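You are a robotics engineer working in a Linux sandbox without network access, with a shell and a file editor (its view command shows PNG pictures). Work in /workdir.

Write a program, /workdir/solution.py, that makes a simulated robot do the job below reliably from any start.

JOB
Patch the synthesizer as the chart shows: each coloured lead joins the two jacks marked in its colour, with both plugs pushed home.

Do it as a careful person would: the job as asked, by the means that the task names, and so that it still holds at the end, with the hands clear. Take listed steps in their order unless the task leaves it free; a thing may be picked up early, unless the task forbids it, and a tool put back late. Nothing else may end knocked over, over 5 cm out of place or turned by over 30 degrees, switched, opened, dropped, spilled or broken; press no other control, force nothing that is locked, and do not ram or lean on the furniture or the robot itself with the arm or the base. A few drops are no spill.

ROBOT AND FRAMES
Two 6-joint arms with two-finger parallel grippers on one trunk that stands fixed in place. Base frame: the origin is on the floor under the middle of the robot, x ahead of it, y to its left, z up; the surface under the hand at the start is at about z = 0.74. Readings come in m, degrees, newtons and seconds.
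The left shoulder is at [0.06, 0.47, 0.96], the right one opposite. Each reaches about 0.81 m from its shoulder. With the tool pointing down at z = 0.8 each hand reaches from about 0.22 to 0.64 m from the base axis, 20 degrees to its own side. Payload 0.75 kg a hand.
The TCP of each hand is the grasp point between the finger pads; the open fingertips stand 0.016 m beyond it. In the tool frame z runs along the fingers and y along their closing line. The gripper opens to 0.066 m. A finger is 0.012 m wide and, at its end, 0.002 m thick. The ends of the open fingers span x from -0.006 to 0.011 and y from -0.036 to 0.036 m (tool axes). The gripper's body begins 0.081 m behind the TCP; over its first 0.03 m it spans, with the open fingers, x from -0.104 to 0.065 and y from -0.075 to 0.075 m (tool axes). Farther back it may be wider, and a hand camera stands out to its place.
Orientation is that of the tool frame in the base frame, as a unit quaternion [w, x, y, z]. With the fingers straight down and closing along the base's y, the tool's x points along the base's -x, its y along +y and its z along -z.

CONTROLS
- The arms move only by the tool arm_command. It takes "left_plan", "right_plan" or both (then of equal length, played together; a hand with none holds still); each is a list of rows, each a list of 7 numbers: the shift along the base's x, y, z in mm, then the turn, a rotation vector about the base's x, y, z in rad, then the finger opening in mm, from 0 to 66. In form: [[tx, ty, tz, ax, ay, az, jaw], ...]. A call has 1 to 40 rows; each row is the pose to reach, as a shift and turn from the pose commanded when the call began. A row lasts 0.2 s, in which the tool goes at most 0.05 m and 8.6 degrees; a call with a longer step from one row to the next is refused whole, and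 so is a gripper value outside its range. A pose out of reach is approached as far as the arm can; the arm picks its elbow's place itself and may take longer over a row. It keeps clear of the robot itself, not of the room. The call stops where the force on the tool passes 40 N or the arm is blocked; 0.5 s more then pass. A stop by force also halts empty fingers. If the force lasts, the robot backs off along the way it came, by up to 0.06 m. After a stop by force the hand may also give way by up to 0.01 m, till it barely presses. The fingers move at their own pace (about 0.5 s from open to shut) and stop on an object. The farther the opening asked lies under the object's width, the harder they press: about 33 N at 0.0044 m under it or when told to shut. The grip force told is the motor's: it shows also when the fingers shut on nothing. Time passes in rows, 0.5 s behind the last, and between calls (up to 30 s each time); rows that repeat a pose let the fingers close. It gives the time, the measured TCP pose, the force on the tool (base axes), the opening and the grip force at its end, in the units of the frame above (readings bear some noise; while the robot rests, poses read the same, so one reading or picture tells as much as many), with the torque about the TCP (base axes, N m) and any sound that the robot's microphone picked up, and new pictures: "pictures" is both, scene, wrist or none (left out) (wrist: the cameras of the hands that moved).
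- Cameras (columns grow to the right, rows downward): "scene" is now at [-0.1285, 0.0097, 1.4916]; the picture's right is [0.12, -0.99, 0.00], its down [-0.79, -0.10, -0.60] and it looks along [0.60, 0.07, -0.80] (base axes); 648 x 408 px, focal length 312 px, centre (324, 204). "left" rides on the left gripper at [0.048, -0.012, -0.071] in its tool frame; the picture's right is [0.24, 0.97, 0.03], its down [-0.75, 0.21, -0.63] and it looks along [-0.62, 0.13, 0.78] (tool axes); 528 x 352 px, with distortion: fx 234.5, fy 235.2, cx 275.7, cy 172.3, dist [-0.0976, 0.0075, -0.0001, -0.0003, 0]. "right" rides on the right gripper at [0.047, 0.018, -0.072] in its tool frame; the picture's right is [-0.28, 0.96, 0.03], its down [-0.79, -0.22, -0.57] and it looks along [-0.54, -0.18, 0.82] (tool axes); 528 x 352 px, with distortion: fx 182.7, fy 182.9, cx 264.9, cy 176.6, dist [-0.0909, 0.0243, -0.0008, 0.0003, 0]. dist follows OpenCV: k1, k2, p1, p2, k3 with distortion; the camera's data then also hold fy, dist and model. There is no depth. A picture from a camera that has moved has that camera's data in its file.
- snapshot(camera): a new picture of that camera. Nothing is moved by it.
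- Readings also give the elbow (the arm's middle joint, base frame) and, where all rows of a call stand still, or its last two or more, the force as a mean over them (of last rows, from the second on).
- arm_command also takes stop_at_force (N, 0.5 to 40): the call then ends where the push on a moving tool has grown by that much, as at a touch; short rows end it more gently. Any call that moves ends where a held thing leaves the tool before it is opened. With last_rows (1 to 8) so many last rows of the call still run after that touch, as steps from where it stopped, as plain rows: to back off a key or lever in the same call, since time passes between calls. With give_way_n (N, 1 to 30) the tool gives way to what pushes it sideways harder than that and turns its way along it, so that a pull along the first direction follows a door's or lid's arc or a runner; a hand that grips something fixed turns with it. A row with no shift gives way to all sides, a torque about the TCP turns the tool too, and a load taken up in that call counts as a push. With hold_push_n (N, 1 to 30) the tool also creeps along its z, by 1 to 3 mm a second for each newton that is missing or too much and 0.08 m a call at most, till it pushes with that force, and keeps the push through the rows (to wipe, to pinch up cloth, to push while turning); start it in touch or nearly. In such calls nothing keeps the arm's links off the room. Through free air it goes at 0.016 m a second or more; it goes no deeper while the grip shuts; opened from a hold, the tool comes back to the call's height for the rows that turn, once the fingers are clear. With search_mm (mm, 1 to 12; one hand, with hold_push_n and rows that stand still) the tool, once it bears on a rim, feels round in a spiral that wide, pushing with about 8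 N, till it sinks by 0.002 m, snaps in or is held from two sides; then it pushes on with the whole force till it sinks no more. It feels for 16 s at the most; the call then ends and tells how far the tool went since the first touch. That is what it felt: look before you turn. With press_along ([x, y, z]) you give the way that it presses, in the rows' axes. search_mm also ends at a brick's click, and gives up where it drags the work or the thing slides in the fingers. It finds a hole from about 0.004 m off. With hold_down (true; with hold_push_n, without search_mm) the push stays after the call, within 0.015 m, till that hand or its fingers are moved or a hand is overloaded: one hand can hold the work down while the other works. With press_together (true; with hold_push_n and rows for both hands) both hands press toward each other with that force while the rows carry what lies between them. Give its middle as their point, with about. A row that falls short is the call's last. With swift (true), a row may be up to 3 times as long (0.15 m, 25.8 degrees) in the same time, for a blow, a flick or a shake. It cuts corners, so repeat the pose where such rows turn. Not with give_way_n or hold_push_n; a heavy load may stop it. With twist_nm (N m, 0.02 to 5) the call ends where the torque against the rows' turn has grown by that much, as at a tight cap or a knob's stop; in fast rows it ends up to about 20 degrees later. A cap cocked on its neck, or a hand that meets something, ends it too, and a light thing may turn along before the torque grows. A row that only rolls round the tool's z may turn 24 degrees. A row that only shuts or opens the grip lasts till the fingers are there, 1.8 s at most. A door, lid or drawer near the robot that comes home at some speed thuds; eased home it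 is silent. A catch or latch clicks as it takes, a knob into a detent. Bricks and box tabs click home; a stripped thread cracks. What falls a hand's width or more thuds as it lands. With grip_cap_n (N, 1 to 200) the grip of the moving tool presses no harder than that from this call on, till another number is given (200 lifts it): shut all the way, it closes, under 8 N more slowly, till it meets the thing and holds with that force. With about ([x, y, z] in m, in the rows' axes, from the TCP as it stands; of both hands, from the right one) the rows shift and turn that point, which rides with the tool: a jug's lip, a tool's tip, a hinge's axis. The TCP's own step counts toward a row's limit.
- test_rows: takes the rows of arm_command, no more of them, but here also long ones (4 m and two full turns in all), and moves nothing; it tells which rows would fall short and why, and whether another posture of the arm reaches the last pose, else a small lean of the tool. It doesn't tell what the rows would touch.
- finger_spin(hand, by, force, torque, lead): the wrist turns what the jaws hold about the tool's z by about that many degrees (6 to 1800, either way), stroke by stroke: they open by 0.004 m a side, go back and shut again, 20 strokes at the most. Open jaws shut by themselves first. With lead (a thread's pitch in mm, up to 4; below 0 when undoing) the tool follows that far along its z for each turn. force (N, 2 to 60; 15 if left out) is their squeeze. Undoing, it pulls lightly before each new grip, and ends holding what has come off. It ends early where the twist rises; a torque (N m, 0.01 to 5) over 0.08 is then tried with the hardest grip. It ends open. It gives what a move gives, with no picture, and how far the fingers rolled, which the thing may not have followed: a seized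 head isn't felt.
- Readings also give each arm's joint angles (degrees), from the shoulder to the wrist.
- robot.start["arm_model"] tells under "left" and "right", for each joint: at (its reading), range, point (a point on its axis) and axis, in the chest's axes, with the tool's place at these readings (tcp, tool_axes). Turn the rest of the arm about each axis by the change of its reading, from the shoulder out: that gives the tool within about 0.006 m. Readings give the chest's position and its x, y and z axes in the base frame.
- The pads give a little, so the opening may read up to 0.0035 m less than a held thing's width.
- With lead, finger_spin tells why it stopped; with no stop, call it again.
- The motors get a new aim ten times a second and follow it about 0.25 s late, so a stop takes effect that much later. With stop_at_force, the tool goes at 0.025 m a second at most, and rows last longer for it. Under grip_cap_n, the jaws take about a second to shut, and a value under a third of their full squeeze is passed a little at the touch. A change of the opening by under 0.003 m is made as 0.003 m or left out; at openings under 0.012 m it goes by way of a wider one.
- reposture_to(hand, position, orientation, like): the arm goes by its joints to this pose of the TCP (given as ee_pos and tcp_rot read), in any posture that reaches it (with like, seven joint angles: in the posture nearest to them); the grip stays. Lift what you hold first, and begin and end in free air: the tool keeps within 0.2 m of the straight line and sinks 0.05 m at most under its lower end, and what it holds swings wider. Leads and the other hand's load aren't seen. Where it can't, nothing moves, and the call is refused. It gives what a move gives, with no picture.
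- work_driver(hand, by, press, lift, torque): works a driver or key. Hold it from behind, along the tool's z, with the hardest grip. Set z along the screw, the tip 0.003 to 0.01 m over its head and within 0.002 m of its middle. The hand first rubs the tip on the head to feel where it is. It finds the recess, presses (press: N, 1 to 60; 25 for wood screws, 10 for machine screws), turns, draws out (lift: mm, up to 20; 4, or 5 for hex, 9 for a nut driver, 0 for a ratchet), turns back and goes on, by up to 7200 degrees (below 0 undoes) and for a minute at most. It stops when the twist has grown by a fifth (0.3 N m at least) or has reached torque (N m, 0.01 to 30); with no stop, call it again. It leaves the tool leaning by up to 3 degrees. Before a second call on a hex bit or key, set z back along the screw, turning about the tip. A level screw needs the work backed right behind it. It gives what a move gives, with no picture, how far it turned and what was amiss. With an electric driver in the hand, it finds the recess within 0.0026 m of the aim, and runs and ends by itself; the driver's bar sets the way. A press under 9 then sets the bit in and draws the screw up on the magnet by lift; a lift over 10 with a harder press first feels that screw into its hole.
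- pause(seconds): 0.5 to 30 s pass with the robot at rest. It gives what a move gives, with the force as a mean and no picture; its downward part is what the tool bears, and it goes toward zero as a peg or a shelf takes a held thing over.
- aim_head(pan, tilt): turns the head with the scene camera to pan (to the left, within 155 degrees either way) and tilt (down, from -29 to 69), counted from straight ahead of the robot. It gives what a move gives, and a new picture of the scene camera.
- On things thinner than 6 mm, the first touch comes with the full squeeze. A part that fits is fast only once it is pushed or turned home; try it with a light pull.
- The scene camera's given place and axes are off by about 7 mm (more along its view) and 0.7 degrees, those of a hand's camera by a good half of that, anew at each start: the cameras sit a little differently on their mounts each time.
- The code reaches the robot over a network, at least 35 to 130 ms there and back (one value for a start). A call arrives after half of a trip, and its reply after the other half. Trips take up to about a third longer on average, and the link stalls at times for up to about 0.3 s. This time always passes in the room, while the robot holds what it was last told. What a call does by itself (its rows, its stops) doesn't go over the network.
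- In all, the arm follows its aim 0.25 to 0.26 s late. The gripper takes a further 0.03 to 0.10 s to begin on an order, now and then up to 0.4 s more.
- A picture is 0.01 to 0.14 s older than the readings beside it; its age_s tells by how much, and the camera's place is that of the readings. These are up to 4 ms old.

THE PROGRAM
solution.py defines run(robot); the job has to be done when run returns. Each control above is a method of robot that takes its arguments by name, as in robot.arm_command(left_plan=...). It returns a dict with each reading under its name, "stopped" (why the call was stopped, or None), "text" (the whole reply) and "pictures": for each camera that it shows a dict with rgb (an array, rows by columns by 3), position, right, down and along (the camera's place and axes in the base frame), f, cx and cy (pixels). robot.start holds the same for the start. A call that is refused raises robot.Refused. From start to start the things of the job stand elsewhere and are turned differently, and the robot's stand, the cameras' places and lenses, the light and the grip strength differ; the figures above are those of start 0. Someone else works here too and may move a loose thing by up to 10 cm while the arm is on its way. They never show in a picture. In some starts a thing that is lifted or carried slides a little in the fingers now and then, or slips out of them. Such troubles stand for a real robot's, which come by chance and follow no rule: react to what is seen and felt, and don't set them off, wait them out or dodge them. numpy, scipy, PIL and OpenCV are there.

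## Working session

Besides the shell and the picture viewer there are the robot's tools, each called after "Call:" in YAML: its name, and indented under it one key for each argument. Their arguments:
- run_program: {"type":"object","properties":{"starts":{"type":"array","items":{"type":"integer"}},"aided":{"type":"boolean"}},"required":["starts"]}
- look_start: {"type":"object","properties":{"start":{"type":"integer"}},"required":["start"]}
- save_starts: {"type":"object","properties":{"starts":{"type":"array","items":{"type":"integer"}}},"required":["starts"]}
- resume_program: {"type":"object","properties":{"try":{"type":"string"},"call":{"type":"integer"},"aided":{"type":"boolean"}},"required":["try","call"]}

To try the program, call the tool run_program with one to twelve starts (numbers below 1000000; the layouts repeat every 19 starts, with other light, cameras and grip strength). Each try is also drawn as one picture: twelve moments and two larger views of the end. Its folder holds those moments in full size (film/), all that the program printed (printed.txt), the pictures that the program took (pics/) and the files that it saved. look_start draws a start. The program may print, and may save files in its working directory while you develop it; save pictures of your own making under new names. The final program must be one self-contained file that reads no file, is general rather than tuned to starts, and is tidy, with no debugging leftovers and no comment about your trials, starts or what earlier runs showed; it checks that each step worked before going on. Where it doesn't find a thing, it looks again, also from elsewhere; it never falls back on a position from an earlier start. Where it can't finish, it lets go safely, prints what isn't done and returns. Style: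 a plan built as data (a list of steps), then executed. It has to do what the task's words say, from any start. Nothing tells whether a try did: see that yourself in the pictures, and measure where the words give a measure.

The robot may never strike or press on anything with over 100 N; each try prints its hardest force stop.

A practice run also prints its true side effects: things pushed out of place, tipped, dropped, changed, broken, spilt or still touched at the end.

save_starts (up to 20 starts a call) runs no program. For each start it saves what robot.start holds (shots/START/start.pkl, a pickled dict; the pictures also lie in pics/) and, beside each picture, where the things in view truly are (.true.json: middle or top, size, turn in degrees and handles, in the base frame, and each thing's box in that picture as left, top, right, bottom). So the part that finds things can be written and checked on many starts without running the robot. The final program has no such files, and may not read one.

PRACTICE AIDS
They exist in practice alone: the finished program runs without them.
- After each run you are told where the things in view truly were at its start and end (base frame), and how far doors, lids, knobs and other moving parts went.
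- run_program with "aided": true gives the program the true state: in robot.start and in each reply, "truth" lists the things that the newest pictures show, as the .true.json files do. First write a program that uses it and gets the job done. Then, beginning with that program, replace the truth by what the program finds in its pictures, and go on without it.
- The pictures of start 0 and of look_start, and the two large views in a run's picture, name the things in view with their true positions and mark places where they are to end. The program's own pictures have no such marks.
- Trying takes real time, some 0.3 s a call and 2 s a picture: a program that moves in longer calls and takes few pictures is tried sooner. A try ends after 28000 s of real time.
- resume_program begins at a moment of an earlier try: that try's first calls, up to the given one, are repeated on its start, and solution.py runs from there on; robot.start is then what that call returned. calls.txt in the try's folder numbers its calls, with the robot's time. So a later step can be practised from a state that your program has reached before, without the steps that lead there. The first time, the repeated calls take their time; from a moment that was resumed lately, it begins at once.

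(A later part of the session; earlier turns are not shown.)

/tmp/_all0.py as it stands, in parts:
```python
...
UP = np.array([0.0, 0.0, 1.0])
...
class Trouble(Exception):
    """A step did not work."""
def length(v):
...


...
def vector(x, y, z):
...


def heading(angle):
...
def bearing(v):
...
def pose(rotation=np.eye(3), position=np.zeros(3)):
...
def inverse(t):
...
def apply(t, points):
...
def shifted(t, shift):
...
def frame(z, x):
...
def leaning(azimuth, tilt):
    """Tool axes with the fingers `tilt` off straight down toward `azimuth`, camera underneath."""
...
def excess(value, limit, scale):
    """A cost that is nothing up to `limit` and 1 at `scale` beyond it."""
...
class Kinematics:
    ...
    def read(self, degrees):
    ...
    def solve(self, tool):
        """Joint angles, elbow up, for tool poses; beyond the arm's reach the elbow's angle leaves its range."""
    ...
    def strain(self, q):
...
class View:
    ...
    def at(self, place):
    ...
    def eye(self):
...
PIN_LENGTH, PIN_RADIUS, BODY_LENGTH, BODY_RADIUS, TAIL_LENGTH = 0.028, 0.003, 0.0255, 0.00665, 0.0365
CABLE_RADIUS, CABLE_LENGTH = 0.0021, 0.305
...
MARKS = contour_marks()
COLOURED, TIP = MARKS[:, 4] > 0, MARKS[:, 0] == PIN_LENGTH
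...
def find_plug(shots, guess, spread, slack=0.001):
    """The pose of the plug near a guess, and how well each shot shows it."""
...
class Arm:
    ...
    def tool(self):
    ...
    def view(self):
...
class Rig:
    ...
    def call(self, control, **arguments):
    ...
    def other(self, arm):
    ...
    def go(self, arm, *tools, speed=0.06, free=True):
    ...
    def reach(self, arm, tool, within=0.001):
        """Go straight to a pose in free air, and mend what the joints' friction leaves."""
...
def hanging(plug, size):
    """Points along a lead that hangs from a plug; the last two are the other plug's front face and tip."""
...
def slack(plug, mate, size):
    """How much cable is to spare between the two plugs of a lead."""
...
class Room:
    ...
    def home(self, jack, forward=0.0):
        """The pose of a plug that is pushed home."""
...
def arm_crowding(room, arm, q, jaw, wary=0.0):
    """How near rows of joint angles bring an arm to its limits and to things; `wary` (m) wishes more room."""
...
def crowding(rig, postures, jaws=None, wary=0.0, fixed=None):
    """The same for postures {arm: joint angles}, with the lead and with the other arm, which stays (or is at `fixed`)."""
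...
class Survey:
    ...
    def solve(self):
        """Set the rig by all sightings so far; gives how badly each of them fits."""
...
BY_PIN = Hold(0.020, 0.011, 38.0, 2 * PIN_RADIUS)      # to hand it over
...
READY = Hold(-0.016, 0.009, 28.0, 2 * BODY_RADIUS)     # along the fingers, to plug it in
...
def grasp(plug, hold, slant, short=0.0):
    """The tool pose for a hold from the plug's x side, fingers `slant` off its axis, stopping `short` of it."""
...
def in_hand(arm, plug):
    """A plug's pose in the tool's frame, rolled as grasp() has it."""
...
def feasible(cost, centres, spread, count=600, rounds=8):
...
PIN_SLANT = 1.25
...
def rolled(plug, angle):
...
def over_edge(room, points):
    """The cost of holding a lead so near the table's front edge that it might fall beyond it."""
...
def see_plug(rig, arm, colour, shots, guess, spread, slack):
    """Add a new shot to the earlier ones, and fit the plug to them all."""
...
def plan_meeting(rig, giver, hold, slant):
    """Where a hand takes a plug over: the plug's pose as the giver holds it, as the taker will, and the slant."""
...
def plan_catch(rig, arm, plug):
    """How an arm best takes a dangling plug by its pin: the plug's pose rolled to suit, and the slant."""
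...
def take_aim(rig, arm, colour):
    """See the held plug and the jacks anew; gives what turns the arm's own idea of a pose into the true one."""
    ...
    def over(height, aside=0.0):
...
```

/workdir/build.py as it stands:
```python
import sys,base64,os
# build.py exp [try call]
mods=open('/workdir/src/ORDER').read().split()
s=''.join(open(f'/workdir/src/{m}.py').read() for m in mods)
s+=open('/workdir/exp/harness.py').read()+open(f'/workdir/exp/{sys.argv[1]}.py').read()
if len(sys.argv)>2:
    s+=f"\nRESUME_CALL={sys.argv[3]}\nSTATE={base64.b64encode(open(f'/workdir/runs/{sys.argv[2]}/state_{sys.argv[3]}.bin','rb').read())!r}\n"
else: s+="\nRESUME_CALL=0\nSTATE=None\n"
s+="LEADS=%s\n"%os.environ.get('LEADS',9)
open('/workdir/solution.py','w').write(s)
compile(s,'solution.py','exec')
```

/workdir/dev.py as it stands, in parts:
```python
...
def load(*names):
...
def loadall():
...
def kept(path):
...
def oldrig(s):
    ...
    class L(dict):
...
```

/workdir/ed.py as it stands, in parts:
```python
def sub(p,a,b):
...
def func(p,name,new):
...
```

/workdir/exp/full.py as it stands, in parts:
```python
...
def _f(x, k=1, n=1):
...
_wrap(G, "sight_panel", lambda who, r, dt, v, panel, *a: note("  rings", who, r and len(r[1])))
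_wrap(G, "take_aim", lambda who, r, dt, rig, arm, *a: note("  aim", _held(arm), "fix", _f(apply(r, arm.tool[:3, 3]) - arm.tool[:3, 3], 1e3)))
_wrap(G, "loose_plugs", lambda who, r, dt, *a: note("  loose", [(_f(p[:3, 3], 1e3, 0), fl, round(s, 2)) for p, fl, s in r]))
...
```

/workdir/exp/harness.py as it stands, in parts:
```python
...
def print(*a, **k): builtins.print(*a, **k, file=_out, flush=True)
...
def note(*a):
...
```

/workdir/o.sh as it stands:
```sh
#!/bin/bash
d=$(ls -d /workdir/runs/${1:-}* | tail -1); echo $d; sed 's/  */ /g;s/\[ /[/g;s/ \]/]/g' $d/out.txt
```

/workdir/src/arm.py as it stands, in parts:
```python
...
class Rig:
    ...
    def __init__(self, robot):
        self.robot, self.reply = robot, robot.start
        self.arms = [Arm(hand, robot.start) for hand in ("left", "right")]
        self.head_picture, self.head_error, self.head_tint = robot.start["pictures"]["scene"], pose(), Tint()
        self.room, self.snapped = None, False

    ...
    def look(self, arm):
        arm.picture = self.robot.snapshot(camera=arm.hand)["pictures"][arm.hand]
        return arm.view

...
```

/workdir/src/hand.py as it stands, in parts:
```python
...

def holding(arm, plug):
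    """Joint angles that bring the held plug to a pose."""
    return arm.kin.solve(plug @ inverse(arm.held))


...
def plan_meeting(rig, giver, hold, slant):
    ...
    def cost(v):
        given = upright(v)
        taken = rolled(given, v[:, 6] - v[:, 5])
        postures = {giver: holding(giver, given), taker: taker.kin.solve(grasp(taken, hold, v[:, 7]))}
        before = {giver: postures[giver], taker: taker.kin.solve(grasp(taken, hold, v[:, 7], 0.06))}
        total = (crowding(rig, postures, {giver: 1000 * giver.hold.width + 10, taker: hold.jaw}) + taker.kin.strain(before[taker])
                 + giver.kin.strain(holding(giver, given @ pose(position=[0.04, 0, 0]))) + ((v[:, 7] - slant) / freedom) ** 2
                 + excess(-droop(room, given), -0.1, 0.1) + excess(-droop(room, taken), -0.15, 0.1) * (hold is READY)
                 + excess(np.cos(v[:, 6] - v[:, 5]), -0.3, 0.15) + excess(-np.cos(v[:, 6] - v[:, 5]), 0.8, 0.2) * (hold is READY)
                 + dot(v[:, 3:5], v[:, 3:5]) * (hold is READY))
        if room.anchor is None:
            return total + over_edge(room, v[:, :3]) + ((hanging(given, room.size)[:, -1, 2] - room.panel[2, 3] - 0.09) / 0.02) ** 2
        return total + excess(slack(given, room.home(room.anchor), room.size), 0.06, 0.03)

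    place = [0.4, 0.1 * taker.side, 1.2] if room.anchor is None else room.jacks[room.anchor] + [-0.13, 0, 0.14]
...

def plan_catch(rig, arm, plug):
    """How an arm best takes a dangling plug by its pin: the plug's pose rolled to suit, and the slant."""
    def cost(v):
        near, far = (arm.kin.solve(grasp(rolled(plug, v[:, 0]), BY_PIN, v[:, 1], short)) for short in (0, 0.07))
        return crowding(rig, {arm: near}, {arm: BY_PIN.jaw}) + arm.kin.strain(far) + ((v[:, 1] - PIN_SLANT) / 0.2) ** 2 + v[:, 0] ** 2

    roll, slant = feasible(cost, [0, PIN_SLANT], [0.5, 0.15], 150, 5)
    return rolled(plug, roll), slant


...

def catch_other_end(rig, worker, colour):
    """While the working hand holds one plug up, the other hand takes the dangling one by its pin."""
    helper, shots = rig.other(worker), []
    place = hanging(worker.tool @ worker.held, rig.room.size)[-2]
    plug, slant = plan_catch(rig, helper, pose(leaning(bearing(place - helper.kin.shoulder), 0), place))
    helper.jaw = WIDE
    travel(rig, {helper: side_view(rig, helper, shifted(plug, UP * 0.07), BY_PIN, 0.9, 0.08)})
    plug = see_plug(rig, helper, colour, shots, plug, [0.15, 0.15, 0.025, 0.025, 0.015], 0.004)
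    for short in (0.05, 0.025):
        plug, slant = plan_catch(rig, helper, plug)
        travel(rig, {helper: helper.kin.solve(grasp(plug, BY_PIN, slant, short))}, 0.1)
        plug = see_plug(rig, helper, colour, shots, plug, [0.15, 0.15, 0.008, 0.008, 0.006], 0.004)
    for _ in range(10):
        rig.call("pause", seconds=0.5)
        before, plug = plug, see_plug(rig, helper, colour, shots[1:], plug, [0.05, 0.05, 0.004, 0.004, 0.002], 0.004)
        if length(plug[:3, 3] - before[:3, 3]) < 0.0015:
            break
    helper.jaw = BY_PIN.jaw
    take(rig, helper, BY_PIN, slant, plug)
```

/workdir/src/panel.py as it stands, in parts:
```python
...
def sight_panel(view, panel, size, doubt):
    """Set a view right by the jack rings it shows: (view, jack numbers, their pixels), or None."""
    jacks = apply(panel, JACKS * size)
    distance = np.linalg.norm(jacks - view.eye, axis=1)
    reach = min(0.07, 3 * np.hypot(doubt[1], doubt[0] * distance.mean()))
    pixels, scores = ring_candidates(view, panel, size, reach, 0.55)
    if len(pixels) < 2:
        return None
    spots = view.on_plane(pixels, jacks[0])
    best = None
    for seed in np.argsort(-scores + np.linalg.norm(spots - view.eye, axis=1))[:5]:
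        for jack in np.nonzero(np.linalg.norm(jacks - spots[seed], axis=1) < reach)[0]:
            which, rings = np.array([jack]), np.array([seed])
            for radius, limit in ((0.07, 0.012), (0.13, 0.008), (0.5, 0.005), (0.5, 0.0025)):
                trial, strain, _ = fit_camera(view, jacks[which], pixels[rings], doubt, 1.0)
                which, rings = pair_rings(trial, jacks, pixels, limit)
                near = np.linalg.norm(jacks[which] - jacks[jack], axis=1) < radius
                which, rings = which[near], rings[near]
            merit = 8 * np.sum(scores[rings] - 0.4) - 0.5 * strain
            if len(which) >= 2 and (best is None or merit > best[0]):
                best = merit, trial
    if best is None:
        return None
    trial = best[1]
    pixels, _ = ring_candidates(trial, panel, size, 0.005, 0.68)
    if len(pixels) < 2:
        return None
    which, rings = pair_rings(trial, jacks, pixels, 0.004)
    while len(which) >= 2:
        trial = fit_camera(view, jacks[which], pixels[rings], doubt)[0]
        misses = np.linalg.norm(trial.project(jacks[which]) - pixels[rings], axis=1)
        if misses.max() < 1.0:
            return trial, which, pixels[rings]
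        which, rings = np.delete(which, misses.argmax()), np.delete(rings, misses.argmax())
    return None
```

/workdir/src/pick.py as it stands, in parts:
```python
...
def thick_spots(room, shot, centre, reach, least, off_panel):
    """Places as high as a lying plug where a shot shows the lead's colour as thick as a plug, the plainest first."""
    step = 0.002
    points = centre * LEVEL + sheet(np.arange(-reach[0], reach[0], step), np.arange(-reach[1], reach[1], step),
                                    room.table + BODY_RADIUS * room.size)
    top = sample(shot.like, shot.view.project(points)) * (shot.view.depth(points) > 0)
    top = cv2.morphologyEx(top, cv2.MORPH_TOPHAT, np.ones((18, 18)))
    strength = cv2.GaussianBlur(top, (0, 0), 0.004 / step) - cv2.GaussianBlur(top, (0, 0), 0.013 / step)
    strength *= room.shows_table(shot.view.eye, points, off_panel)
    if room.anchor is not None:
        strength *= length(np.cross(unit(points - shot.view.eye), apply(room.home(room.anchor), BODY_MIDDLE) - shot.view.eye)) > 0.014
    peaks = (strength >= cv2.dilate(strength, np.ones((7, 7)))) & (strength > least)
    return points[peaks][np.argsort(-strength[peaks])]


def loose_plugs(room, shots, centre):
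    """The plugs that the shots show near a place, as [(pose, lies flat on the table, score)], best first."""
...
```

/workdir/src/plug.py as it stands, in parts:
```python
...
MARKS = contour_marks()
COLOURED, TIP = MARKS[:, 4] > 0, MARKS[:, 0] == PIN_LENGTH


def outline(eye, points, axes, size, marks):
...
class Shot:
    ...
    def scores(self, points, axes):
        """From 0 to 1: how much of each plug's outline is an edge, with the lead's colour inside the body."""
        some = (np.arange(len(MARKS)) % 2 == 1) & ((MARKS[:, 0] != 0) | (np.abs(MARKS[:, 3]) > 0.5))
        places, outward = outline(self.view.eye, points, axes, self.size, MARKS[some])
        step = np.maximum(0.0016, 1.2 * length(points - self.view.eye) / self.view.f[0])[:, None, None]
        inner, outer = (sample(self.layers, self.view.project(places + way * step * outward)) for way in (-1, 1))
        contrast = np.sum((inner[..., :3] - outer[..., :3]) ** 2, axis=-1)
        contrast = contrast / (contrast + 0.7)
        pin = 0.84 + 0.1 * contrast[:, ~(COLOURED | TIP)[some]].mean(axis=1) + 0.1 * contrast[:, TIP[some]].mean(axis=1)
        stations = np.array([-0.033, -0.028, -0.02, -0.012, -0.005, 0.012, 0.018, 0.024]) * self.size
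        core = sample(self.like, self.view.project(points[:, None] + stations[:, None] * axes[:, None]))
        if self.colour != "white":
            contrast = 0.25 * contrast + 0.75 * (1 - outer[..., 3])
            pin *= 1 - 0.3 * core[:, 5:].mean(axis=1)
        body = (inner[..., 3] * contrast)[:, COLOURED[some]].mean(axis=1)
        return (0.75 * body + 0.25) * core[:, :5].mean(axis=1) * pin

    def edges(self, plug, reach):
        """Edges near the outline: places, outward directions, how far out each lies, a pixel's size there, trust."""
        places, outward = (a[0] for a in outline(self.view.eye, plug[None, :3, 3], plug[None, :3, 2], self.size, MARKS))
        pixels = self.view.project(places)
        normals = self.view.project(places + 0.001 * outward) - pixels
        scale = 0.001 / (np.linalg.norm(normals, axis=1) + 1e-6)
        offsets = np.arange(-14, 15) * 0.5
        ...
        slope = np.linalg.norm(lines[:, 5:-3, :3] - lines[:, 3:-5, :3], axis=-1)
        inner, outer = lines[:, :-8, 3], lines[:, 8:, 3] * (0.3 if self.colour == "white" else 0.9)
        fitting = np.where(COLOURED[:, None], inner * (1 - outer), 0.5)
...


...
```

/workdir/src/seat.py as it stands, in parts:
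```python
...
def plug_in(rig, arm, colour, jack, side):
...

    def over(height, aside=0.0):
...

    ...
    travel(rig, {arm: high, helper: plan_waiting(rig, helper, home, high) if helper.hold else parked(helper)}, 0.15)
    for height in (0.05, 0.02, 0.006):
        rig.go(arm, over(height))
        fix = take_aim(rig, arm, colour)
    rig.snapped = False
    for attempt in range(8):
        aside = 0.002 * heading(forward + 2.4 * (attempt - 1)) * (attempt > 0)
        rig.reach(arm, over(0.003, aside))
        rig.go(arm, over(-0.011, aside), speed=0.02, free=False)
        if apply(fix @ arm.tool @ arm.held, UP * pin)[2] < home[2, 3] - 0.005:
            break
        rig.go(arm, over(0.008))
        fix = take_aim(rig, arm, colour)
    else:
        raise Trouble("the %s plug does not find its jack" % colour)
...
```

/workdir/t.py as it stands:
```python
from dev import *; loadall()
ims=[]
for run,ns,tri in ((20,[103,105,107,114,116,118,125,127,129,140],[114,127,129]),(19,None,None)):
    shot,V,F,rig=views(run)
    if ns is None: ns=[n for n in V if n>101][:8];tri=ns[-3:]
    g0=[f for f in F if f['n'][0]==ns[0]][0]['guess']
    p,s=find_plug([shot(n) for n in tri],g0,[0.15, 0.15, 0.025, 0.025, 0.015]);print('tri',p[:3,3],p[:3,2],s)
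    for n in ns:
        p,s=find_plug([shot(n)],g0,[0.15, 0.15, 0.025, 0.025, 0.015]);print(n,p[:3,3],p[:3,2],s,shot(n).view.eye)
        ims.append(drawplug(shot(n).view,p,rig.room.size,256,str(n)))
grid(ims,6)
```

View /workdir/v/a.png

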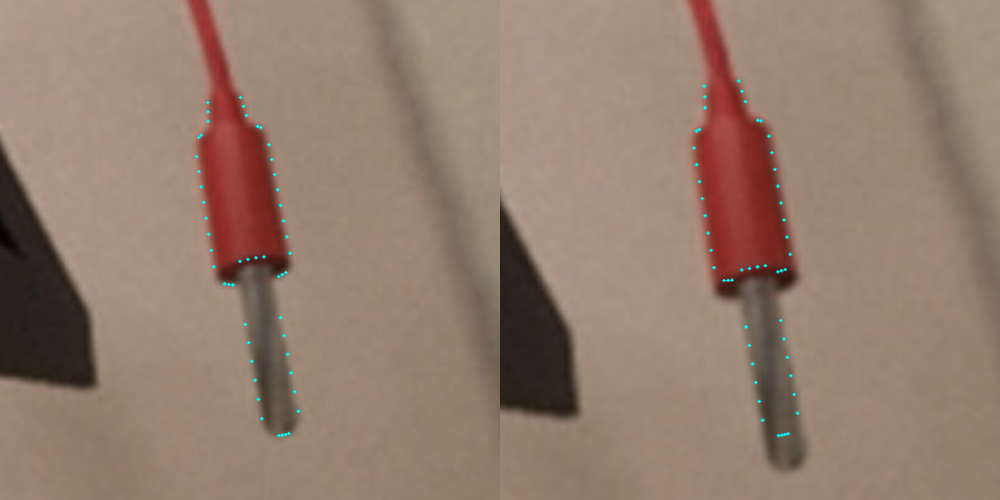

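```bash
cd /workdir && python - <<'E'
from ed import *
sub('plug','''        some = (np.arange(len(MARKS)) % 2 == 1) & ((MARKS[:, 0] != 0) | (np.abs(MARKS[:, 3]) > 0.5))
''','''        some = slice(1, None, 2)
''')
sub('plug','''COLOURED, TIP = MARKS[:, 4] > 0, MARKS[:, 0] == PIN_LENGTH
''','''COLOURED, TIP = MARKS[:, 4] > 0, MARKS[:, 0] == PIN_LENGTH
SHADED = 0.8 * ((MARKS[:, 0] == 0) & (np.abs(MARKS[:, 3]) > 0.5))    # the front face may be too dark to show its colour
''')
sub('plug',"body = (inner[..., 3] * contrast)","body = (np.maximum(inner[..., 3], SHADED[some]) * contrast)")
sub('plug',"inner, outer = lines[:, :-8, 3], lines[:, 8:, 3] * (0.3 if self.colour == \"white\" else 0.9)","inner = np.maximum(lines[:, :-8, 3], SHADED[:, None])\n        outer = lines[:, 8:, 3] * (0.3 if self.colour == \"white\" else 0.9)")
E
python t.py
```

```text
tri [0.4644 0.1693 0.9073] [-0.049   0.0168 -0.9987] [0.8547564155490273, 0.6561642797183518, 0.6617411017604659]
103 [0.4747 0.1695 0.9093] [ 0.0102  0.0198 -0.9998] [0.8140494421295832] [0.3181 0.0939 0.964 ]
105 [0.4626 0.1691 0.9068] [-0.0411  0.0307 -0.9987] [0.7695547862470484] [0.4039 0.0469 0.8587]
107 [0.4641 0.1712 0.9071] [ 0.0248  0.1343 -0.9906] [0.7717445321319838] [0.4039 0.0781 0.8657]
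114 [0.4641 0.1669 0.9081] [-0.0502  0.0458 -0.9977] [0.8400510877250223] [ 0.4427 -0.002   0.9621]
116 [0.4647 0.1689 0.9071] [-0.033   0.0356 -0.9988] [0.7891021369069037] [0.3914 0.0449 0.8608]
118 [0.4644 0.169  0.9071] [-0.0296  0.0356 -0.9989] [0.7584962324627473] [0.4042 0.0746 0.864 ]
125 [0.4631 0.1676 0.9084] [-0.053   0.0346 -0.998 ] [0.8485418407991204] [ 0.4417 -0.0029  0.9582]
127 [0.4658 0.1716 0.9076] [ 0.0887  0.1224 -0.9885] [0.7873597447402866] [0.3498 0.0778 0.8636]
129 [0.4648 0.1721 0.9073] [ 0.0309  0.1496 -0.9883] [0.7423182492283621] [0.4062 0.0755 0.8628]
140 [0.4661 0.1716 0.9079] [ 0.0377  0.1464 -0.9885] [0.7426981367566178] [0.4041 0.0741 0.8627]
tri [0.4761 0.1328 0.8536] [-0.0289  0.075  -0.9968] [0.7590092827334527, 0.13410439393351012, 1.2207218640408659e-06]
104 [0.4758 0.1513 0.854 ] [-0.0141  0.1439 -0.9895] [0.762613299992682] [ 0.3765 -0.0295  0.8061]
106 [0.4783 0.1371 0.8534] [-0.0012  0.0806 -0.9967] [0.7314196629743434] [ 0.3765 -0.0293  0.8062]
108 [0.4767 0.1309 0.8531] [-0.0268  0.0251 -0.9993] [0.7162614502496369] [ 0.3765 -0.0293  0.8062]
110 [0.476  0.1327 0.8537] [-0.0286  0.0665 -0.9974] [0.7511063014729844] [0.4454 0.0424 0.8128]
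112 [0.4761 0.1326 0.8536] [-0.0308  0.0644 -0.9974] [0.7732833639436352] [0.4458 0.0427 0.8122]
114 [0.4761 0.1328 0.8536] [-0.03    0.0685 -0.9972] [0.758500175113382] [0.4458 0.0427 0.8122]
121 [0.4565 0.1066 0.8656] [-0.0676  0.0476 -0.9966] [0.7434390373928739] [ 0.3694 -0.0358  0.8089]
123 [0.4623 0.0906 0.8578] [-0.0558 -0.0463 -0.9974] [0.23877610528932838] [ 0.3694 -0.0356  0.8087]
```

```bash
cd /workdir && cat > t3.py <<'E'
from dev import *; loadall()
rig,_=kept('020_start0/state_101.bin');W,H=rig.arms;room=rig.room
np.set_printoptions(precision=2)
place = hanging(W.tool @ W.held, rig.room.size)[-2];print(hanging(W.tool @ W.held, rig.room.size)*1000)
plug=pose(leaning(bearing(place - H.kin.shoulder), 0), place)
for sl in (1.1,1.3):
  for r in (-.9,-.6,-.3,0,.3,.6,.9):
    q=H.kin.solve(grasp(rolled(plug,r),BY_PIN,sl))[None];q2=H.kin.solve(grasp(rolled(plug,r),BY_PIN,sl,.07))[None]
    print(sl,r,q,H.kin.strain(q),H.kin.strain(q2),arm_crowding(room,H,q,38),crowding(rig,{H:q},{H:38}))
E
python t3.py
```

```text
[[ 449.66  166.87 1219.64]
 [ 467.88  168.84 1202.95]
 [ 474.51  169.55 1178.23]
 [ 476.8   169.8  1147.49]
 [ 477.43  169.87 1106.38]
 [ 477.53  169.88 1065.26]
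 [ 477.55  169.88 1024.14]
 [ 477.55  169.88  983.02]
 [ 477.55  169.88  936.76]
 [ 477.55  169.88  899.24]
 [ 477.55  169.88  870.45]]
1.1 -0.9 [[ 1.22  1.35  0.02 -1.    1.28  1.18]] [1951.72] [1572.58] [1951.72] [1951.72]
1.1 -0.6 [[ 1.16  1.35  0.16 -0.9   0.92  1.07]] [1352.91] [2.06] [1352.91] [1352.91]
1.1 -0.3 [[ 1.09  1.11  0.68 -0.91  0.45  1.04]] [61.56] [0.3] [61.56] [61.56]
1.1 0 [[ 0.99  1.04  0.81 -0.    0.19 -0.  ]] [68.7] [1120.67] [68.7] [68.7]
1.1 0.3 [[ 0.9   1.11  0.68  0.91  0.45 -1.04]] [61.56] [0.3] [61.56] [61.56]
1.1 0.6 [[ 0.82  1.35  0.16  0.9   0.92 -1.07]] [1352.91] [2.06] [1352.91] [1352.91]
1.1 0.9 [[ 0.77  1.35  0.02  1.    1.28 -1.18]] [1951.72] [1572.58] [1951.72] [1951.72]
1.3 -0.9 [[ 1.24  1.41  0.04 -1.23  1.2   1.33]] [2061.15] [1722.49] [2061.15] [2061.15]
1.3 -0.6 [[ 1.18  1.41  0.19 -1.23  0.81  1.35]] [1454.92] [8.16] [1454.92] [1454.92]
1.3 -0.3 [[ 1.1   1.09  0.85 -1.75  0.4   1.88]] [46.37] [0.11] [46.37] [46.37]
1.3 0 [[ 0.99  1.04  0.96 -3.14  0.16  3.14]] [1007.78] [904.2] [1007.78] [1007.78]
1.3 0.3 [[ 0.89  1.09  0.85  1.75  0.4  -1.88]] [46.37] [0.11] [46.37] [46.37]
1.3 0.6 [[ 0.8   1.41  0.19  1.23  0.81 -1.35]] [1454.92] [8.16] [1454.92] [1454.92]
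1.3 0.9 [[ 0.75  1.41  0.04  1.23  1.2  -1.33]] [2061.15] [1722.49] [2061.15] [2061.15]
```

```bash
cd /workdir && cat t2.py | head -60; python - <<'E'
from ed import *
sub('hand','''        if room.anchor is None:
            return total + over_edge(room, v[:, :3]) + ((hanging(given, room.size)[:, -1, 2] - room.panel[2, 3] - 0.09) / 0.02) ** 2
        return total + excess(slack(given, room.home(room.anchor), room.size), 0.06, 0.03)
''','''        if room.anchor is not None:
            return total + excess(slack(given, room.home(room.anchor), room.size), 0.06, 0.03)
        end = hanging(given, room.size)[:, -2]
        if hold is READY:
            total += giver.kin.strain(giver.kin.solve(grasp(dangling(giver, end, 0.5), BY_PIN, PIN_SLANT, -0.02)))
        return total + over_edge(room, end) + ((end[:, 2] - room.panel[2, 3] - 0.12) / 0.02) ** 2
''')
sub('hand','''def holding(arm''','''def dangling(arm, place, aside):
    """A plug that hangs straight down, for an arm that comes from `aside` (rad) of the line from its shoulder."""
    return pose(leaning(bearing(place - arm.kin.shoulder) + aside, 0), place)


def holding(arm''')
func('hand','plan_catch','''def plan_catch(rig, arm, plug):
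    """How an arm best takes a dangling plug by its pin: the plug's pose rolled to suit, and the slant."""
    def cost(v):
        near, far = (arm.kin.solve(grasp(rolled(plug, v[:, 0]), BY_PIN, v[:, 1], short)) for short in (0, 0.05))
        return (crowding(rig, {arm: near}, {arm: BY_PIN.jaw}) + arm.kin.strain(far) + ((v[:, 1] - PIN_SLANT) / 0.2) ** 2
                + length(far - arm.q))

    roll, slant = feasible(cost, [0, PIN_SLANT], [0.6, 0.15], 200, 5)
    return rolled(plug, roll), slant''')
sub('hand',"pose(leaning(bearing(place - helper.kin.shoulder), 0), place))","dangling(helper, place, 0))")
E
cat > t3.py <<'E'
from dev import *; loadall()
np.set_printoptions(precision=2)
m=minimise;L=[]
def minimise(*a,**k): r=m(*a,**k);L.append(r);return r
for s in (0,2,3,5,6,8,11,14,15,16,23,37):
  rig=oldrig(s);room=rig.room;print(s,room.panel[:3,3],round(room.size,2))
  for W in rig.arms:
    H=rig.other(W);W.hold=None;H.hold=BY_PIN;H.held=inverse(grasp(pose(),BY_PIN,1.35))
    try:
        g,t,sl=plan_meeting(rig,H,READY,.4);a=L[-1]
        H.reading=holding(H,g)-H.offset
        H.hold=None;W.hold=READY;W.held=inverse(grasp(pose(),READY,sl));W.reading=holding(W,t)-W.offset
        plan_catch(rig,H,dangling(H,hanging(t,room.size)[-2],0));print('  ',W.hand,a[0],round(a[1],1),L[-1][0],round(L[-1][1],1))
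    except Trouble as e: print('  ',e,L[-1])
E
python t3.py
```

```text
from dev import *; loadall(); import time,json
print([(s.colour,round(np.degrees(s.side))) for s in make_plan(PAIRS)])
for s in (0,2,3,5,6,8,11,14,15,16,23,37):
    rig=oldrig(s);room=rig.room;out=[]
    V={a:[kept(f) for f in glob.glob(f'/workdir/runs/008_start{s}/keep_*scan{a.hand}.bin')] for a in rig.arms}
    t0=time.time()
    for st in make_plan(PAIRS):
        c=st.colour;W,jacks,side=assign(rig,st)
        P=thick_spots(room,Shot(rig.scene,rig.head_tint,c,room.size),vector(.53,0,0),(.34,.6),c=='white')
        p=P[0];a=min(rig.arms,key=lambda a:length(p-a.kin.shoulder))
        vs=sorted(V[a],key=lambda v:-(sample(grey(v.rgb),v.project(p+sheet(np.arange(-.03,.04,.01),np.arange(-.03,.04,.01))))>70).mean()*3+length(v.eye-p))[:2]
        shots=[Shot(v,a.tint,c,room.size) for v in vs]
        F=loose_plugs(room,shots,p)
        out.append('%s%s n%d '%(c[:2],W.hand[0].upper(),len(P))+' '.join('%d%s/%.0f'%(sc*100,'' if fl else '*',plan_pick(rig,a,BY_BODY if a is W else BY_PIN,pl,fl,shots).cost) for pl,fl,sc in F[:3])+' S%.0f'%max(plan_seating(rig,W,j,side)[1] for j in jacks))
        for j in jacks: room.seated[j]=c
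    print(s,' | '.join(out),round(time.time()-t0))
0 [0.51 0.09 0.8 ] 1.03
   left [ 0.38  0.14  1.18  0.    0.1   1.36 -0.62  0.41] 3.8 [0.45 1.18] 1.9
   right [ 0.37 -0.11  1.19  0.28  0.31 -1.33  0.55  0.4 ] 3.1 [-0.48  1.18] 2.6
2 [0.44 0.14 0.81] 1.12
   left [ 0.32  0.16  1.22 -0.03  0.13  1.33 -0.6   0.41] 3.5 [0.45 1.18] 2.5
   right [ 0.34 -0.17  1.22 -0.02  0.07 -0.95  0.91  0.4 ] 4.0 [0.52 1.18] 2.1
3 [0.49 0.02 0.81] 1.08
   left [ 0.38  0.15  1.2   0.01  0.04  1.5  -0.67  0.4 ] 6.1 [0.51 1.19] 1.7
   right [ 0.33 -0.17  1.21 -0.02  0.13 -0.97  0.89  0.4 ] 2.4 [0.49 1.18] 2.2
5 [0.39 0.02 0.79] 0.99
   left [ 0.32  0.11  1.17 -0.08  0.2   1.48 -0.4   0.4 ] 0.6 [0.6 1.2] 1.5
   right [ 0.34 -0.07  1.18  0.35  0.3  -1.74  0.37  0.4 ] 0.8 [-0.7  1.2] 1.8
6 [0.44 0.03 0.8 ] 1.09
   left [ 0.33  0.14  1.2  -0.05  0.17  1.36 -0.56  0.4 ] 1.9 [0.5  1.18] 2.2
   right [ 0.33 -0.15  1.2  -0.02  0.13 -0.91  0.95  0.4 ] 2.0 [0.56 1.19] 1.9
8 [0.42 0.1  0.79] 0.97
   left [ 0.33  0.1   1.16 -0.06  0.19  1.41 -0.47  0.4 ] 0.5 [0.61 1.2 ] 1.5
   right [ 0.32 -0.09  1.17  0.18  0.3  -1.79  0.36  0.4 ] 0.7 [-0.66  1.2 ] 1.5
11 [0.37 0.04 0.8 ] 1.11
   left [ 0.32  0.14  1.21 -0.05  0.17  1.36 -0.6   0.4 ] 1.9 [0.51 1.19] 2.2
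   right [ 0.31 -0.15  1.21 -0.02  0.13 -0.94  0.92  0.4 ] 1.9 [0.57 1.19] 1.9
14 [0.48 0.02 0.81] 1.02
   left [ 0.37  0.14  1.19 -0.03  0.15  1.35 -0.66  0.4 ] 3.2 [0.45 1.18] 2.0
   right [ 0.35 -0.14  1.19  0.05  0.18 -1.31  0.63  0.4 ] 2.3 [-0.45  1.18] 2.3
15 [0.38 0.13 0.79] 0.98
   left [ 0.33  0.1   1.17 -0.08  0.19  1.53 -0.37  0.4 ] 0.5 [0.61 1.2 ] 1.4
   right [ 0.32 -0.09  1.17  0.21  0.32 -1.55  0.45  0.4 ] 0.7 [-0.65  1.2 ] 1.7
16 [0.43 0.04 0.79] 1.05
   left [ 0.32  0.13  1.19 -0.06  0.18  1.4  -0.52  0.4 ] 0.9 [0.55 1.19] 1.9
   right [ 0.35 -0.09  1.2   0.34  0.35 -1.41  0.52  0.4 ] 2.1 [-0.58  1.19] 2.4
23 [0.47 0.02 0.8 ] 1.12
   left [ 0.36  0.15  1.21  0.01  0.07  1.39 -0.65  0.41] 4.2 [0.47 1.18] 2.0
   right [ 0.34 -0.16  1.21 -0.01  0.12 -0.94  0.92  0.41] 3.2 [0.5  1.18] 2.2
37 [0.44 0.16 0.81] 1.01
   left [ 0.34  0.13  1.19 -0.06  0.18  1.36 -0.54  0.4 ] 1.2 [0.51 1.19] 2.0
   right [ 0.36 -0.09  1.19  0.35  0.32 -1.36  0.51  0.4 ] 3.2 [-0.58  1.19] 2.4
```

```bash
cd /workdir && LEADS=2 python build.py full 019_start0 74
```

```text
(no output)
```

Call:
resume_program:
  try: "019_start0"
  call: 74

```text
start 0: the program ran to its end; ended at 179 s after 67 calls; force stops 0; side effects: patch red b is still touched; patch red a is still touched; picture: runs/021_start0/film.png
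truly, at the start (base frame, m): red patch lead middle [0.455, -0.305, 0.743]; red plug middle [0.41, -0.213, 0.747], turned 5.0 degrees; red plug middle [0.47, -0.182, 0.747], turned 179.0 degrees; orange patch lead middle [0.455, 0.467, 0.743]; orange plug middle [0.398, 0.38, 0.747], turned -9.0 degrees; orange plug middle [0.447, 0.344, 0.747], turned 147.0 degrees; yellow patch lead middle [0.321, 0.441, 0.743]; yellow plug middle [0.33, 0.324, 0.747], turned -169.0 degrees; yellow plug middle [0.383, 0.348, 0.747], turned -158.0 degrees; green patch lead middle [0.613, 0.449, 0.743]; green plug middle [0.578, 0.348, 0.747], turned 162.0 degrees; green plug middle [0.593, 0.337, 0.747], turned 15.0 degrees; teal patch lead middle [0.677, 0.425, 0.743]; teal plug middle [0.637, 0.321, 0.747], turned 75.0 degrees; teal plug middle [0.688, 0.31, 0.747], turned 171.0 degrees; blue patch lead middle [0.501, -0.273, 0.745]
truly, at the end (base frame, m): red patch lead middle [0.561, 0.165, 0.924]; red plug middle [0.486, 0.099, 0.943], turned 158.0 degrees; red plug middle [0.571, 0.221, 0.882], turned 105.0 degrees; orange patch lead middle [0.455, 0.467, 0.743]; orange plug middle [0.398, 0.38, 0.747], turned -9.0 degrees; orange plug middle [0.447, 0.344, 0.747], turned 147.0 degrees; yellow patch lead middle [0.321, 0.441, 0.743]; yellow plug middle [0.33, 0.324, 0.747], turned -169.0 degrees; yellow plug middle [0.383, 0.348, 0.747], turned -158.0 degrees; green patch lead middle [0.613, 0.449, 0.743]; green plug middle [0.578, 0.348, 0.747], turned 162.0 degrees; green plug middle [0.593, 0.337, 0.747], turned 15.0 degrees; teal patch lead middle [0.677, 0.425, 0.743]; teal plug middle [0.637, 0.321, 0.747], turned 75.0 degrees; teal plug middle [0.688, 0.31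, 0.747], turned 171.0 degrees; blue patch lead middle [0.551, -0.259, 0.743]
```

```bash
cd /workdir && ./o.sh | grep -v "survey_room\|rings add\|CHECKP\|mv travel\|mv hand_over\|opt view\|opt travel\|grip . 66\|pick_up" | head -150
```

```text
/workdir/runs/021_start0
[74 t=0] PICK_UP red left
[76 t=98] rings overlook 24
[80 t=105] loose [('411 -202 745', True, 0.83), ('471 -169 745', True, 0.8)]
[80 t=105] opt plan_pick 0.4 1.40 0.00 0.00 0.00 0.00 cpu 0.1
[80 t=105] opt plan_pick 0.3 1.39 -0.00 -0.00 0.00 -0.00 cpu 0.1
[88 t=118] grip r 0 4.8 F -8 -6 2
[88 t=118] closed held -18.9 -0.0 9.1 phi 79.1
[89 t=119] HAND_OVER right red
[89 t=119] opt plan_meeting 3.8 0.38 0.14 1.18 -0.00 0.11 1.39 -0.61 0.40 cpu 0.2
[92 t=128] fit see_plug 0.78 d 0.6 3.1 -1.0 tilt -0.2 -1.2
[94 t=131] fit see_plug 0.81 0.75 d 0.0 -1.3 -0.1 tilt 0.3 0.1
[95 t=133] mv take l 380 141 1204 e -0.0 -0.0 -0.9 F -8 7 -10 o 28.2
[96 t=134] grip l 0 12.2 F -8 8 -4
[96 t=134] closed held 8.2 0.0 23.0 phi 22.8
[97 t=135] grip r 16.0 15.7 F 3 2 3
[101 t=138] fit hand_over 0.81 0.44 d -1.4 0.0 0.5 tilt 0.6 -0.1
[101 t=138] CATCH_OTHER_END left red
[101 t=138] opt plan_catch 1.5 0.42 1.18 cpu 0.0
[103 t=142] fit see_plug 0.83 d -1.6 17.9 -9.1 tilt 0.2 3.6
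[103 t=142] opt plan_catch 1.9 -0.85 1.17 cpu 0.0
[105 t=145] fit see_plug 0.83 0.14 d -2.2 -5.5 1.2 tilt 1.3 -0.7
[105 t=145] opt plan_catch 0.2 -0.00 1.20 cpu 0.0
[107 t=147] fit see_plug 0.85 0.00 0.72 d -1.7 7.3 0.5 tilt -2.1 0.5
[109 t=148] fit see_plug 0.81 0.34 0.00 d -4.9 -12.2 -1.0 tilt 2.0 -1.1
[111 t=150] fit see_plug 0.84 0.31 0.00 d 4.1 0.5 0.3 tilt -0.7 -0.1
[113 t=151] fit see_plug 0.84 0.08 0.45 d 8.3 10.9 1.1 tilt -0.3 0.9
[115 t=152] fit see_plug 0.82 0.00 0.00 d -0.3 6.2 0.1 tilt -0.8 0.8
[117 t=153] fit see_plug 0.85 0.00 0.81 d -9.4 -6.3 -0.6 tilt 0.2 -0.8
[119 t=155] fit see_plug 0.82 0.83 0.00 d -2.9 -7.7 -0.8 tilt 1.0 -0.6
[121 t=156] fit see_plug 0.84 0.64 0.00 d 4.8 -0.7 0.5 tilt -0.3 -0.1
[123 t=157] fit see_plug 0.84 0.22 0.60 d 7.4 7.1 0.7 tilt -0.3 0.6
[125 t=158] fit see_plug 0.84 0.00 0.28 d -1.6 3.8 0.2 tilt -0.5 0.6
[127 t=160] fit see_plug 0.85 0.01 0.82 d -7.1 -2.6 -0.5 tilt -0.0 -0.3
[128 t=162] mv take r 405 147 902 e -0.5 0.4 2.0 F -6 -12 2 o 37.8
[129 t=163] grip r 0 4.8 F -3 -6 2
[129 t=163] closed held -14.9 -0.0 4.7 phi 68.8
[129 t=163] PLUG_IN left red 0
[129 t=163] opt plan_waiting 0.0 0.48 0.10 0.94 -0.15 0.40 0.89 cpu 0.1
[131 t=168] mv plug_in l 561 232 903 e 0.0 0.5 2.5 F 1 0 3 o 12.2
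[132 t=168] fit take_aim 0.74 d -0.1 0.1 0.2 tilt 0.3 0.0
[132 t=168] rings take_aim None
TROUBLE the left camera does not see the jacks
[132 t=168] RECOVER
[132 t=168] PLUG_IN left red 0
[132 t=168] opt plan_waiting 0.0 0.48 0.10 0.94 -0.15 0.40 0.89 cpu 0.1
[134 t=172] mv plug_in l 560 230 903 e 0.0 -1.0 1.5 F 0 0 2 o 12.2
[135 t=172] fit take_aim 0.75 d -0.2 0.1 0.2 tilt 0.3 0.2
[135 t=172] rings take_aim None
TROUBLE the left camera does not see the jacks
[135 t=172] RECOVER
[135 t=172] PLUG_IN left red 0
[135 t=172] opt plan_waiting 0.0 0.48 0.10 0.94 -0.15 0.40 0.89 cpu 0.1
[137 t=176] mv plug_in l 560 232 901 e -0.3 0.9 0.1 F -0 -0 3 o 12.2
[138 t=176] fit take_aim 0.74 d -0.0 -0.1 0.1 tilt -0.3 -0.2
[138 t=176] rings take_aim None
TROUBLE the left camera does not see the jacks
[138 t=176] RECOVER
[138 t=176] PLUG_IN left red 0
[138 t=176] opt plan_waiting 0.0 0.48 0.10 0.94 -0.15 0.40 0.89 cpu 0.1
[140 t=179] mv plug_in l 560 231 902 e 0.1 0.1 1.0 F 2 -0 3 o 12.2
[141 t=179] fit take_aim 0.72 d 0.3 -0.0 -0.2 tilt 0.4 -0.0
[141 t=179] rings take_aim None
TROUBLE the left camera does not see the jacks
[141 t=179] RECOVER
GAVE UP red
SEATED 0
```

```bash
cd /workdir && python vw.py 2 1.4 21:132,127
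```

```text
(no output)
```

View /workdir/v/a.png

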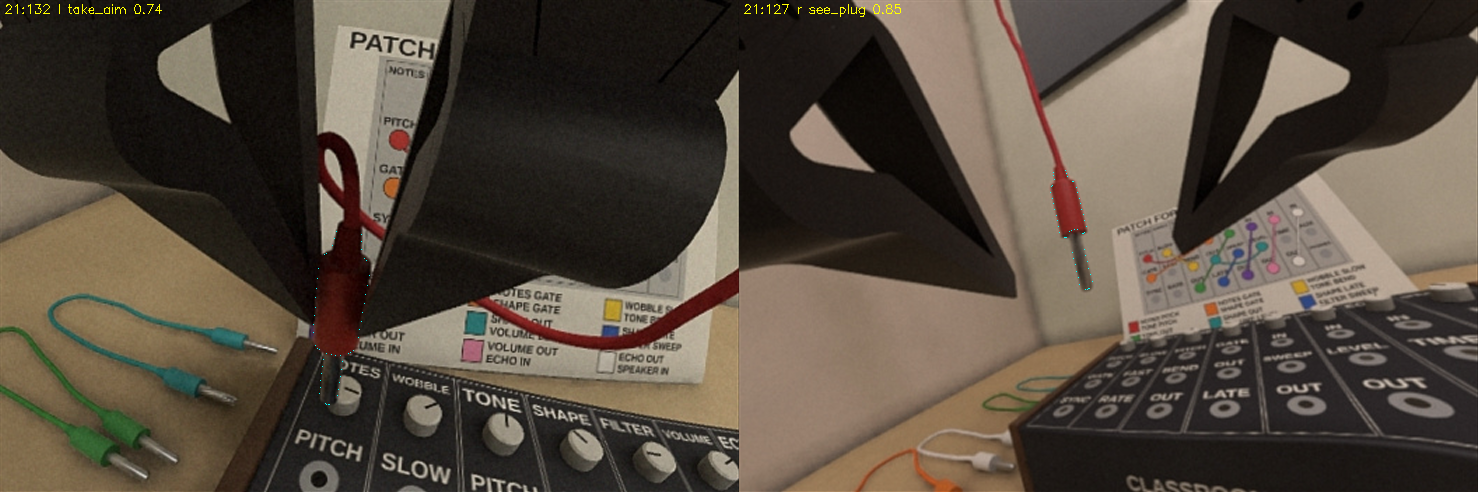

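```bash
cd /workdir && python - <<'E'
from ed import *
s=open('src/panel.py').read()
s=s.replace("if len(pixels) < 2:","if not len(pixels):").replace("if len(which) >= 2 and (best","if len(which) and (best").replace("while len(which) >= 2:","while len(which):")
open('src/panel.py','w').write(s)
func('seat','take_aim','''def take_aim(rig, arm, colour, fix):
    """See the held plug and the jacks anew; gives what turns the arm's own idea of a pose into the true one."""
    shot = rig.shot(arm, colour)
    plug, scores = find_plug([shot], arm.tool @ arm.held, [0.015, 0.02, 0.0015, 0.001, 0.0015])
    if scores[0] < 0.6 or length(in_hand(arm, plug)[:3, 3] - arm.held[:3, 3]) > 0.002:
        plug, scores = find_plug([shot], arm.tool @ arm.held, [0.12, 0.03, 0.004, 0.001, 0.005])
    if scores[0] > 0.4:
        arm.held = in_hand(arm, plug)
    seen = sight_panel(shot.view.at(fix @ shot.view.place), rig.room.panel, rig.room.size, (0.005, 0.003))
    return (seen[0].place @ inverse(shot.view.place), True) if seen else (fix, False)''')
sub('seat','''    for height in (0.05, 0.02, 0.006):
        rig.go(arm, over(height))
        fix = take_aim(rig, arm, colour)
    rig.snapped = False
    for attempt in range(8):
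        aside = 0.002 * heading(forward + 2.4 * (attempt - 1)) * (attempt > 0)
        rig.reach(arm, over(0.003, aside))
        rig.go(arm, over(-0.011, aside), speed=0.02, free=False)
        if apply(fix @ arm.tool @ arm.held, UP * pin)[2] < home[2, 3] - 0.005:
            break
        rig.go(arm, over(0.008))
        fix = take_aim(rig, arm, colour)
''','''    sightings = 0
    for height in (0.03, 0.007):
        rig.go(arm, over(height))
        fix, seen = take_aim(rig, arm, colour, fix)
        sightings += seen
    if not sightings:
        raise Trouble("the %s camera does not see the jacks" % arm.hand)
    rig.snapped = False
    for attempt in range(8):
        aside = 0.0015 * heading(forward + 2.4 * attempt) * (attempt > 1)
        rig.reach(arm, over(0.003, aside))
        rig.go(arm, over(-0.011, aside), speed=0.02, free=False)
        if apply(fix @ arm.tool @ arm.held, UP * pin)[2] < home[2, 3] - 0.005:
            break
        fix = take_aim(rig, arm, colour, fix)[0]
        tip = apply(fix @ arm.tool @ arm.held, UP * pin)
        sight = tip - apply(fix, arm.view.eye)
        fix = shifted(fix, sight / sight[2] * np.clip(home[2, 3] - tip[2], -0.004, 0.004))
        rig.go(arm, shifted(arm.tool, UP * 0.008))
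''')
sub('hand','''    for _ in range(10):
        rig.call("pause", seconds=0.5)
        before, plug = plug, see_plug(rig, helper, colour, shots[1:], plug, [0.05, 0.05, 0.004, 0.004, 0.002], 0.004)
        if length(plug[:3, 3] - before[:3, 3]) < 0.0015:
            break
''','''    for _ in range(6):
        plug, swing = watch_swing(rig, helper, colour, plug)
        if swing < 0.004:
            break
        rig.call("pause", seconds=5)
''')
sub('hand','''def catch_other_end''','''def watch_swing(rig, arm, colour, plug):
    """A dangling plug's pose amid its swing, and how far it swings toward the hand and away."""
    seen, phases = [], []
    for _ in range(4):
        seen.append(see_plug(rig, arm, colour, [], plug, [0.04, 0.06, 0.008, 0.008, 0.002], 0.001))
        phases.append((rig.time - arm.picture["age_s"]) * np.sqrt(9.81 / CABLE_LENGTH / rig.room.size))
    terms = np.vstack([vector(1, np.cos(phases), np.sin(phases)), 0.1 * np.eye(3)[1:]])
    waves = np.linalg.lstsq(terms, np.vstack([apply(inverse(plug), np.array(seen)[:, :3, 3]), np.zeros((2, 3))]))[0]
    return pose(frame(np.mean(seen, axis=0)[:3, 2], plug[:3, 0]), apply(plug, waves[0])), length(waves[1:, 0])


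def catch_other_end''')
sub('arm','''        arm.picture = self.robot.snapshot(camera=arm.hand)["pictures"][arm.hand]
''','''        reply = self.robot.snapshot(camera=arm.hand)
        arm.picture, self.time = reply["pictures"][arm.hand], reply["time"]
''')
sub('arm',"self.room, self.snapped = None, False","self.room, self.snapped, self.time = None, False, 0.0")
sub('exp/full','_f(apply(r, arm.tool[:3, 3]) - arm.tool[:3, 3], 1e3)))','_f(apply(r[0], arm.tool[:3, 3]) - arm.tool[:3, 3], 1e3), "tip", _tip(rig, r[0] @ arm.tool @ arm.held)))\n_wrap(G, "watch_swing", lambda who, r, dt, rig, arm, c, p: note("  swing %.1f" % (r[1] * 1e3), _f(apply(inverse(p), r[0][:3, 3]), 1e3)))\ndef _tip(rig, p):\n    d = apply(p, UP * PIN_LENGTH * rig.room.size) - rig.room.jacks; return _f(d[np.argmin(length(d))], 1e3)')
import pickle
L=pickle.load(open('runs/021_start0/log.pkl','rb'))
for n,name,kw,e in L[20:36]: print(n,name,e.get('time'),list(e)[:30] if n==100 else '')
E
```

```text
95 arm_command 133.0 
96 arm_command 134.0 
97 arm_command 135.0 
98 arm_command 136.7 
99 arm_command 138.1 
100 snapshot None ['stopped', 'text', 'taken', 'pictures']
101 snapshot None 
102 arm_command 142.1 
103 snapshot None 
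104 arm_command 145.3 
105 snapshot None 
106 arm_command 146.9 
107 snapshot None 
108 pause 148.2 
109 snapshot None 
110 pause 149.5 
```

```bash
cd /workdir && python - <<'E'
import pickle
L=pickle.load(open('runs/021_start0/log.pkl','rb'))
for n,name,kw,e in L[24:36]: print(n,name,e.get('time'),e.get('taken'),e['text'][:100] if name=='snapshot' else '',[list(p) for p in e['pictures'].values()] if n==100 else '')
E
sed -n 98,112p runs/021_start0/calls.txt | cut -c1-100
```

```text
99 arm_command 138.1 None  
100 snapshot None  taken [['position', 'right', 'down', 'along', 'f', 'cx', 'cy', 'fy', 'dist', 'model', 'age_s', 'rgb']]
101 snapshot None  taken 
102 arm_command 142.1 None  
103 snapshot None  taken 
104 arm_command 145.3 None  
105 snapshot None  taken 
106 arm_command 146.9 None  
107 snapshot None  taken 
108 pause 148.2 None  
109 snapshot None  taken 
110 pause 149.5 None  
98 136.7 s arm_command
99 138.1 s arm_command
100 138.2 s snapshot
101 138.3 s snapshot
102 142.1 s arm_command
103 142.3 s snapshot
104 145.3 s arm_command
105 145.4 s snapshot
106 146.9 s arm_command
107 147.0 s snapshot
108 148.2 s pause
109 148.3 s snapshot
110 149.5 s pause
111 149.6 s snapshot
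112 150.8 s pause
```

```bash
cd /workdir && python - <<'E'
from ed import *
sub('arm','''        reply = self.robot.snapshot(camera=arm.hand)
        arm.picture, self.time = reply["pictures"][arm.hand], reply["time"]
''','''        arm.picture = self.robot.snapshot(camera=arm.hand)["pictures"][arm.hand]
''')
sub('arm',"self.room, self.snapped, self.time = None, False, 0.0","self.room, self.snapped = None, False")
sub('hand','''        seen.append(see_plug(rig, arm, colour, [], plug, [0.04, 0.06, 0.008, 0.008, 0.002], 0.001))
        phases.append((rig.time - arm.picture["age_s"]) * np.sqrt(9.81 / CABLE_LENGTH / rig.room.size))
''','''        phases.append(rig.call("pause", seconds=0.65)["time"] * np.sqrt(9.81 / CABLE_LENGTH / rig.room.size))
        seen.append(see_plug(rig, arm, colour, [], plug, [0.04, 0.06, 0.008, 0.008, 0.002], 0.001))
''')
sub('hand','''            break
        rig.call("pause", seconds=5)
''','''            break
''')
E
cat > o.sh <<'E'
#!/bin/bash
d=$(ls -d /workdir/runs/${1:-}* | tail -1); [ -d /workdir/runs/$1 ] && [ -n "$1" ] && d=/workdir/runs/$1; echo $d; sed 's/  */ /g;s/\[ /[/g;s/ \]/]/g' $d/out.txt | grep -v "survey_room\|rings add\|CHECKP\|mv travel\|mv hand_over\|opt view\|opt travel\|grip . 66"
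E
LEADS=2 python build.py full 021_start0 129
```

```text
Traceback (most recent call last):
  File "/workdir/build.py", line 7, in <module>
    s+=f"\nRESUME_CALL={sys.argv[3]}\nSTATE={base64.b64encode(open(f'/workdir/runs/{sys.argv[2]}/state_{sys.argv[3]}.bin','rb').read())!r}\n"
                                                              ~~~~^^^^^^^^^^^^^^^^^^^^^^^^^^^^^^^^^^^^^^^^^^^^^^^^^^^^^^^^^^^^^
FileNotFoundError: [Errno 2] No such file or directory: '/workdir/runs/021_start0/state_129.bin'
```

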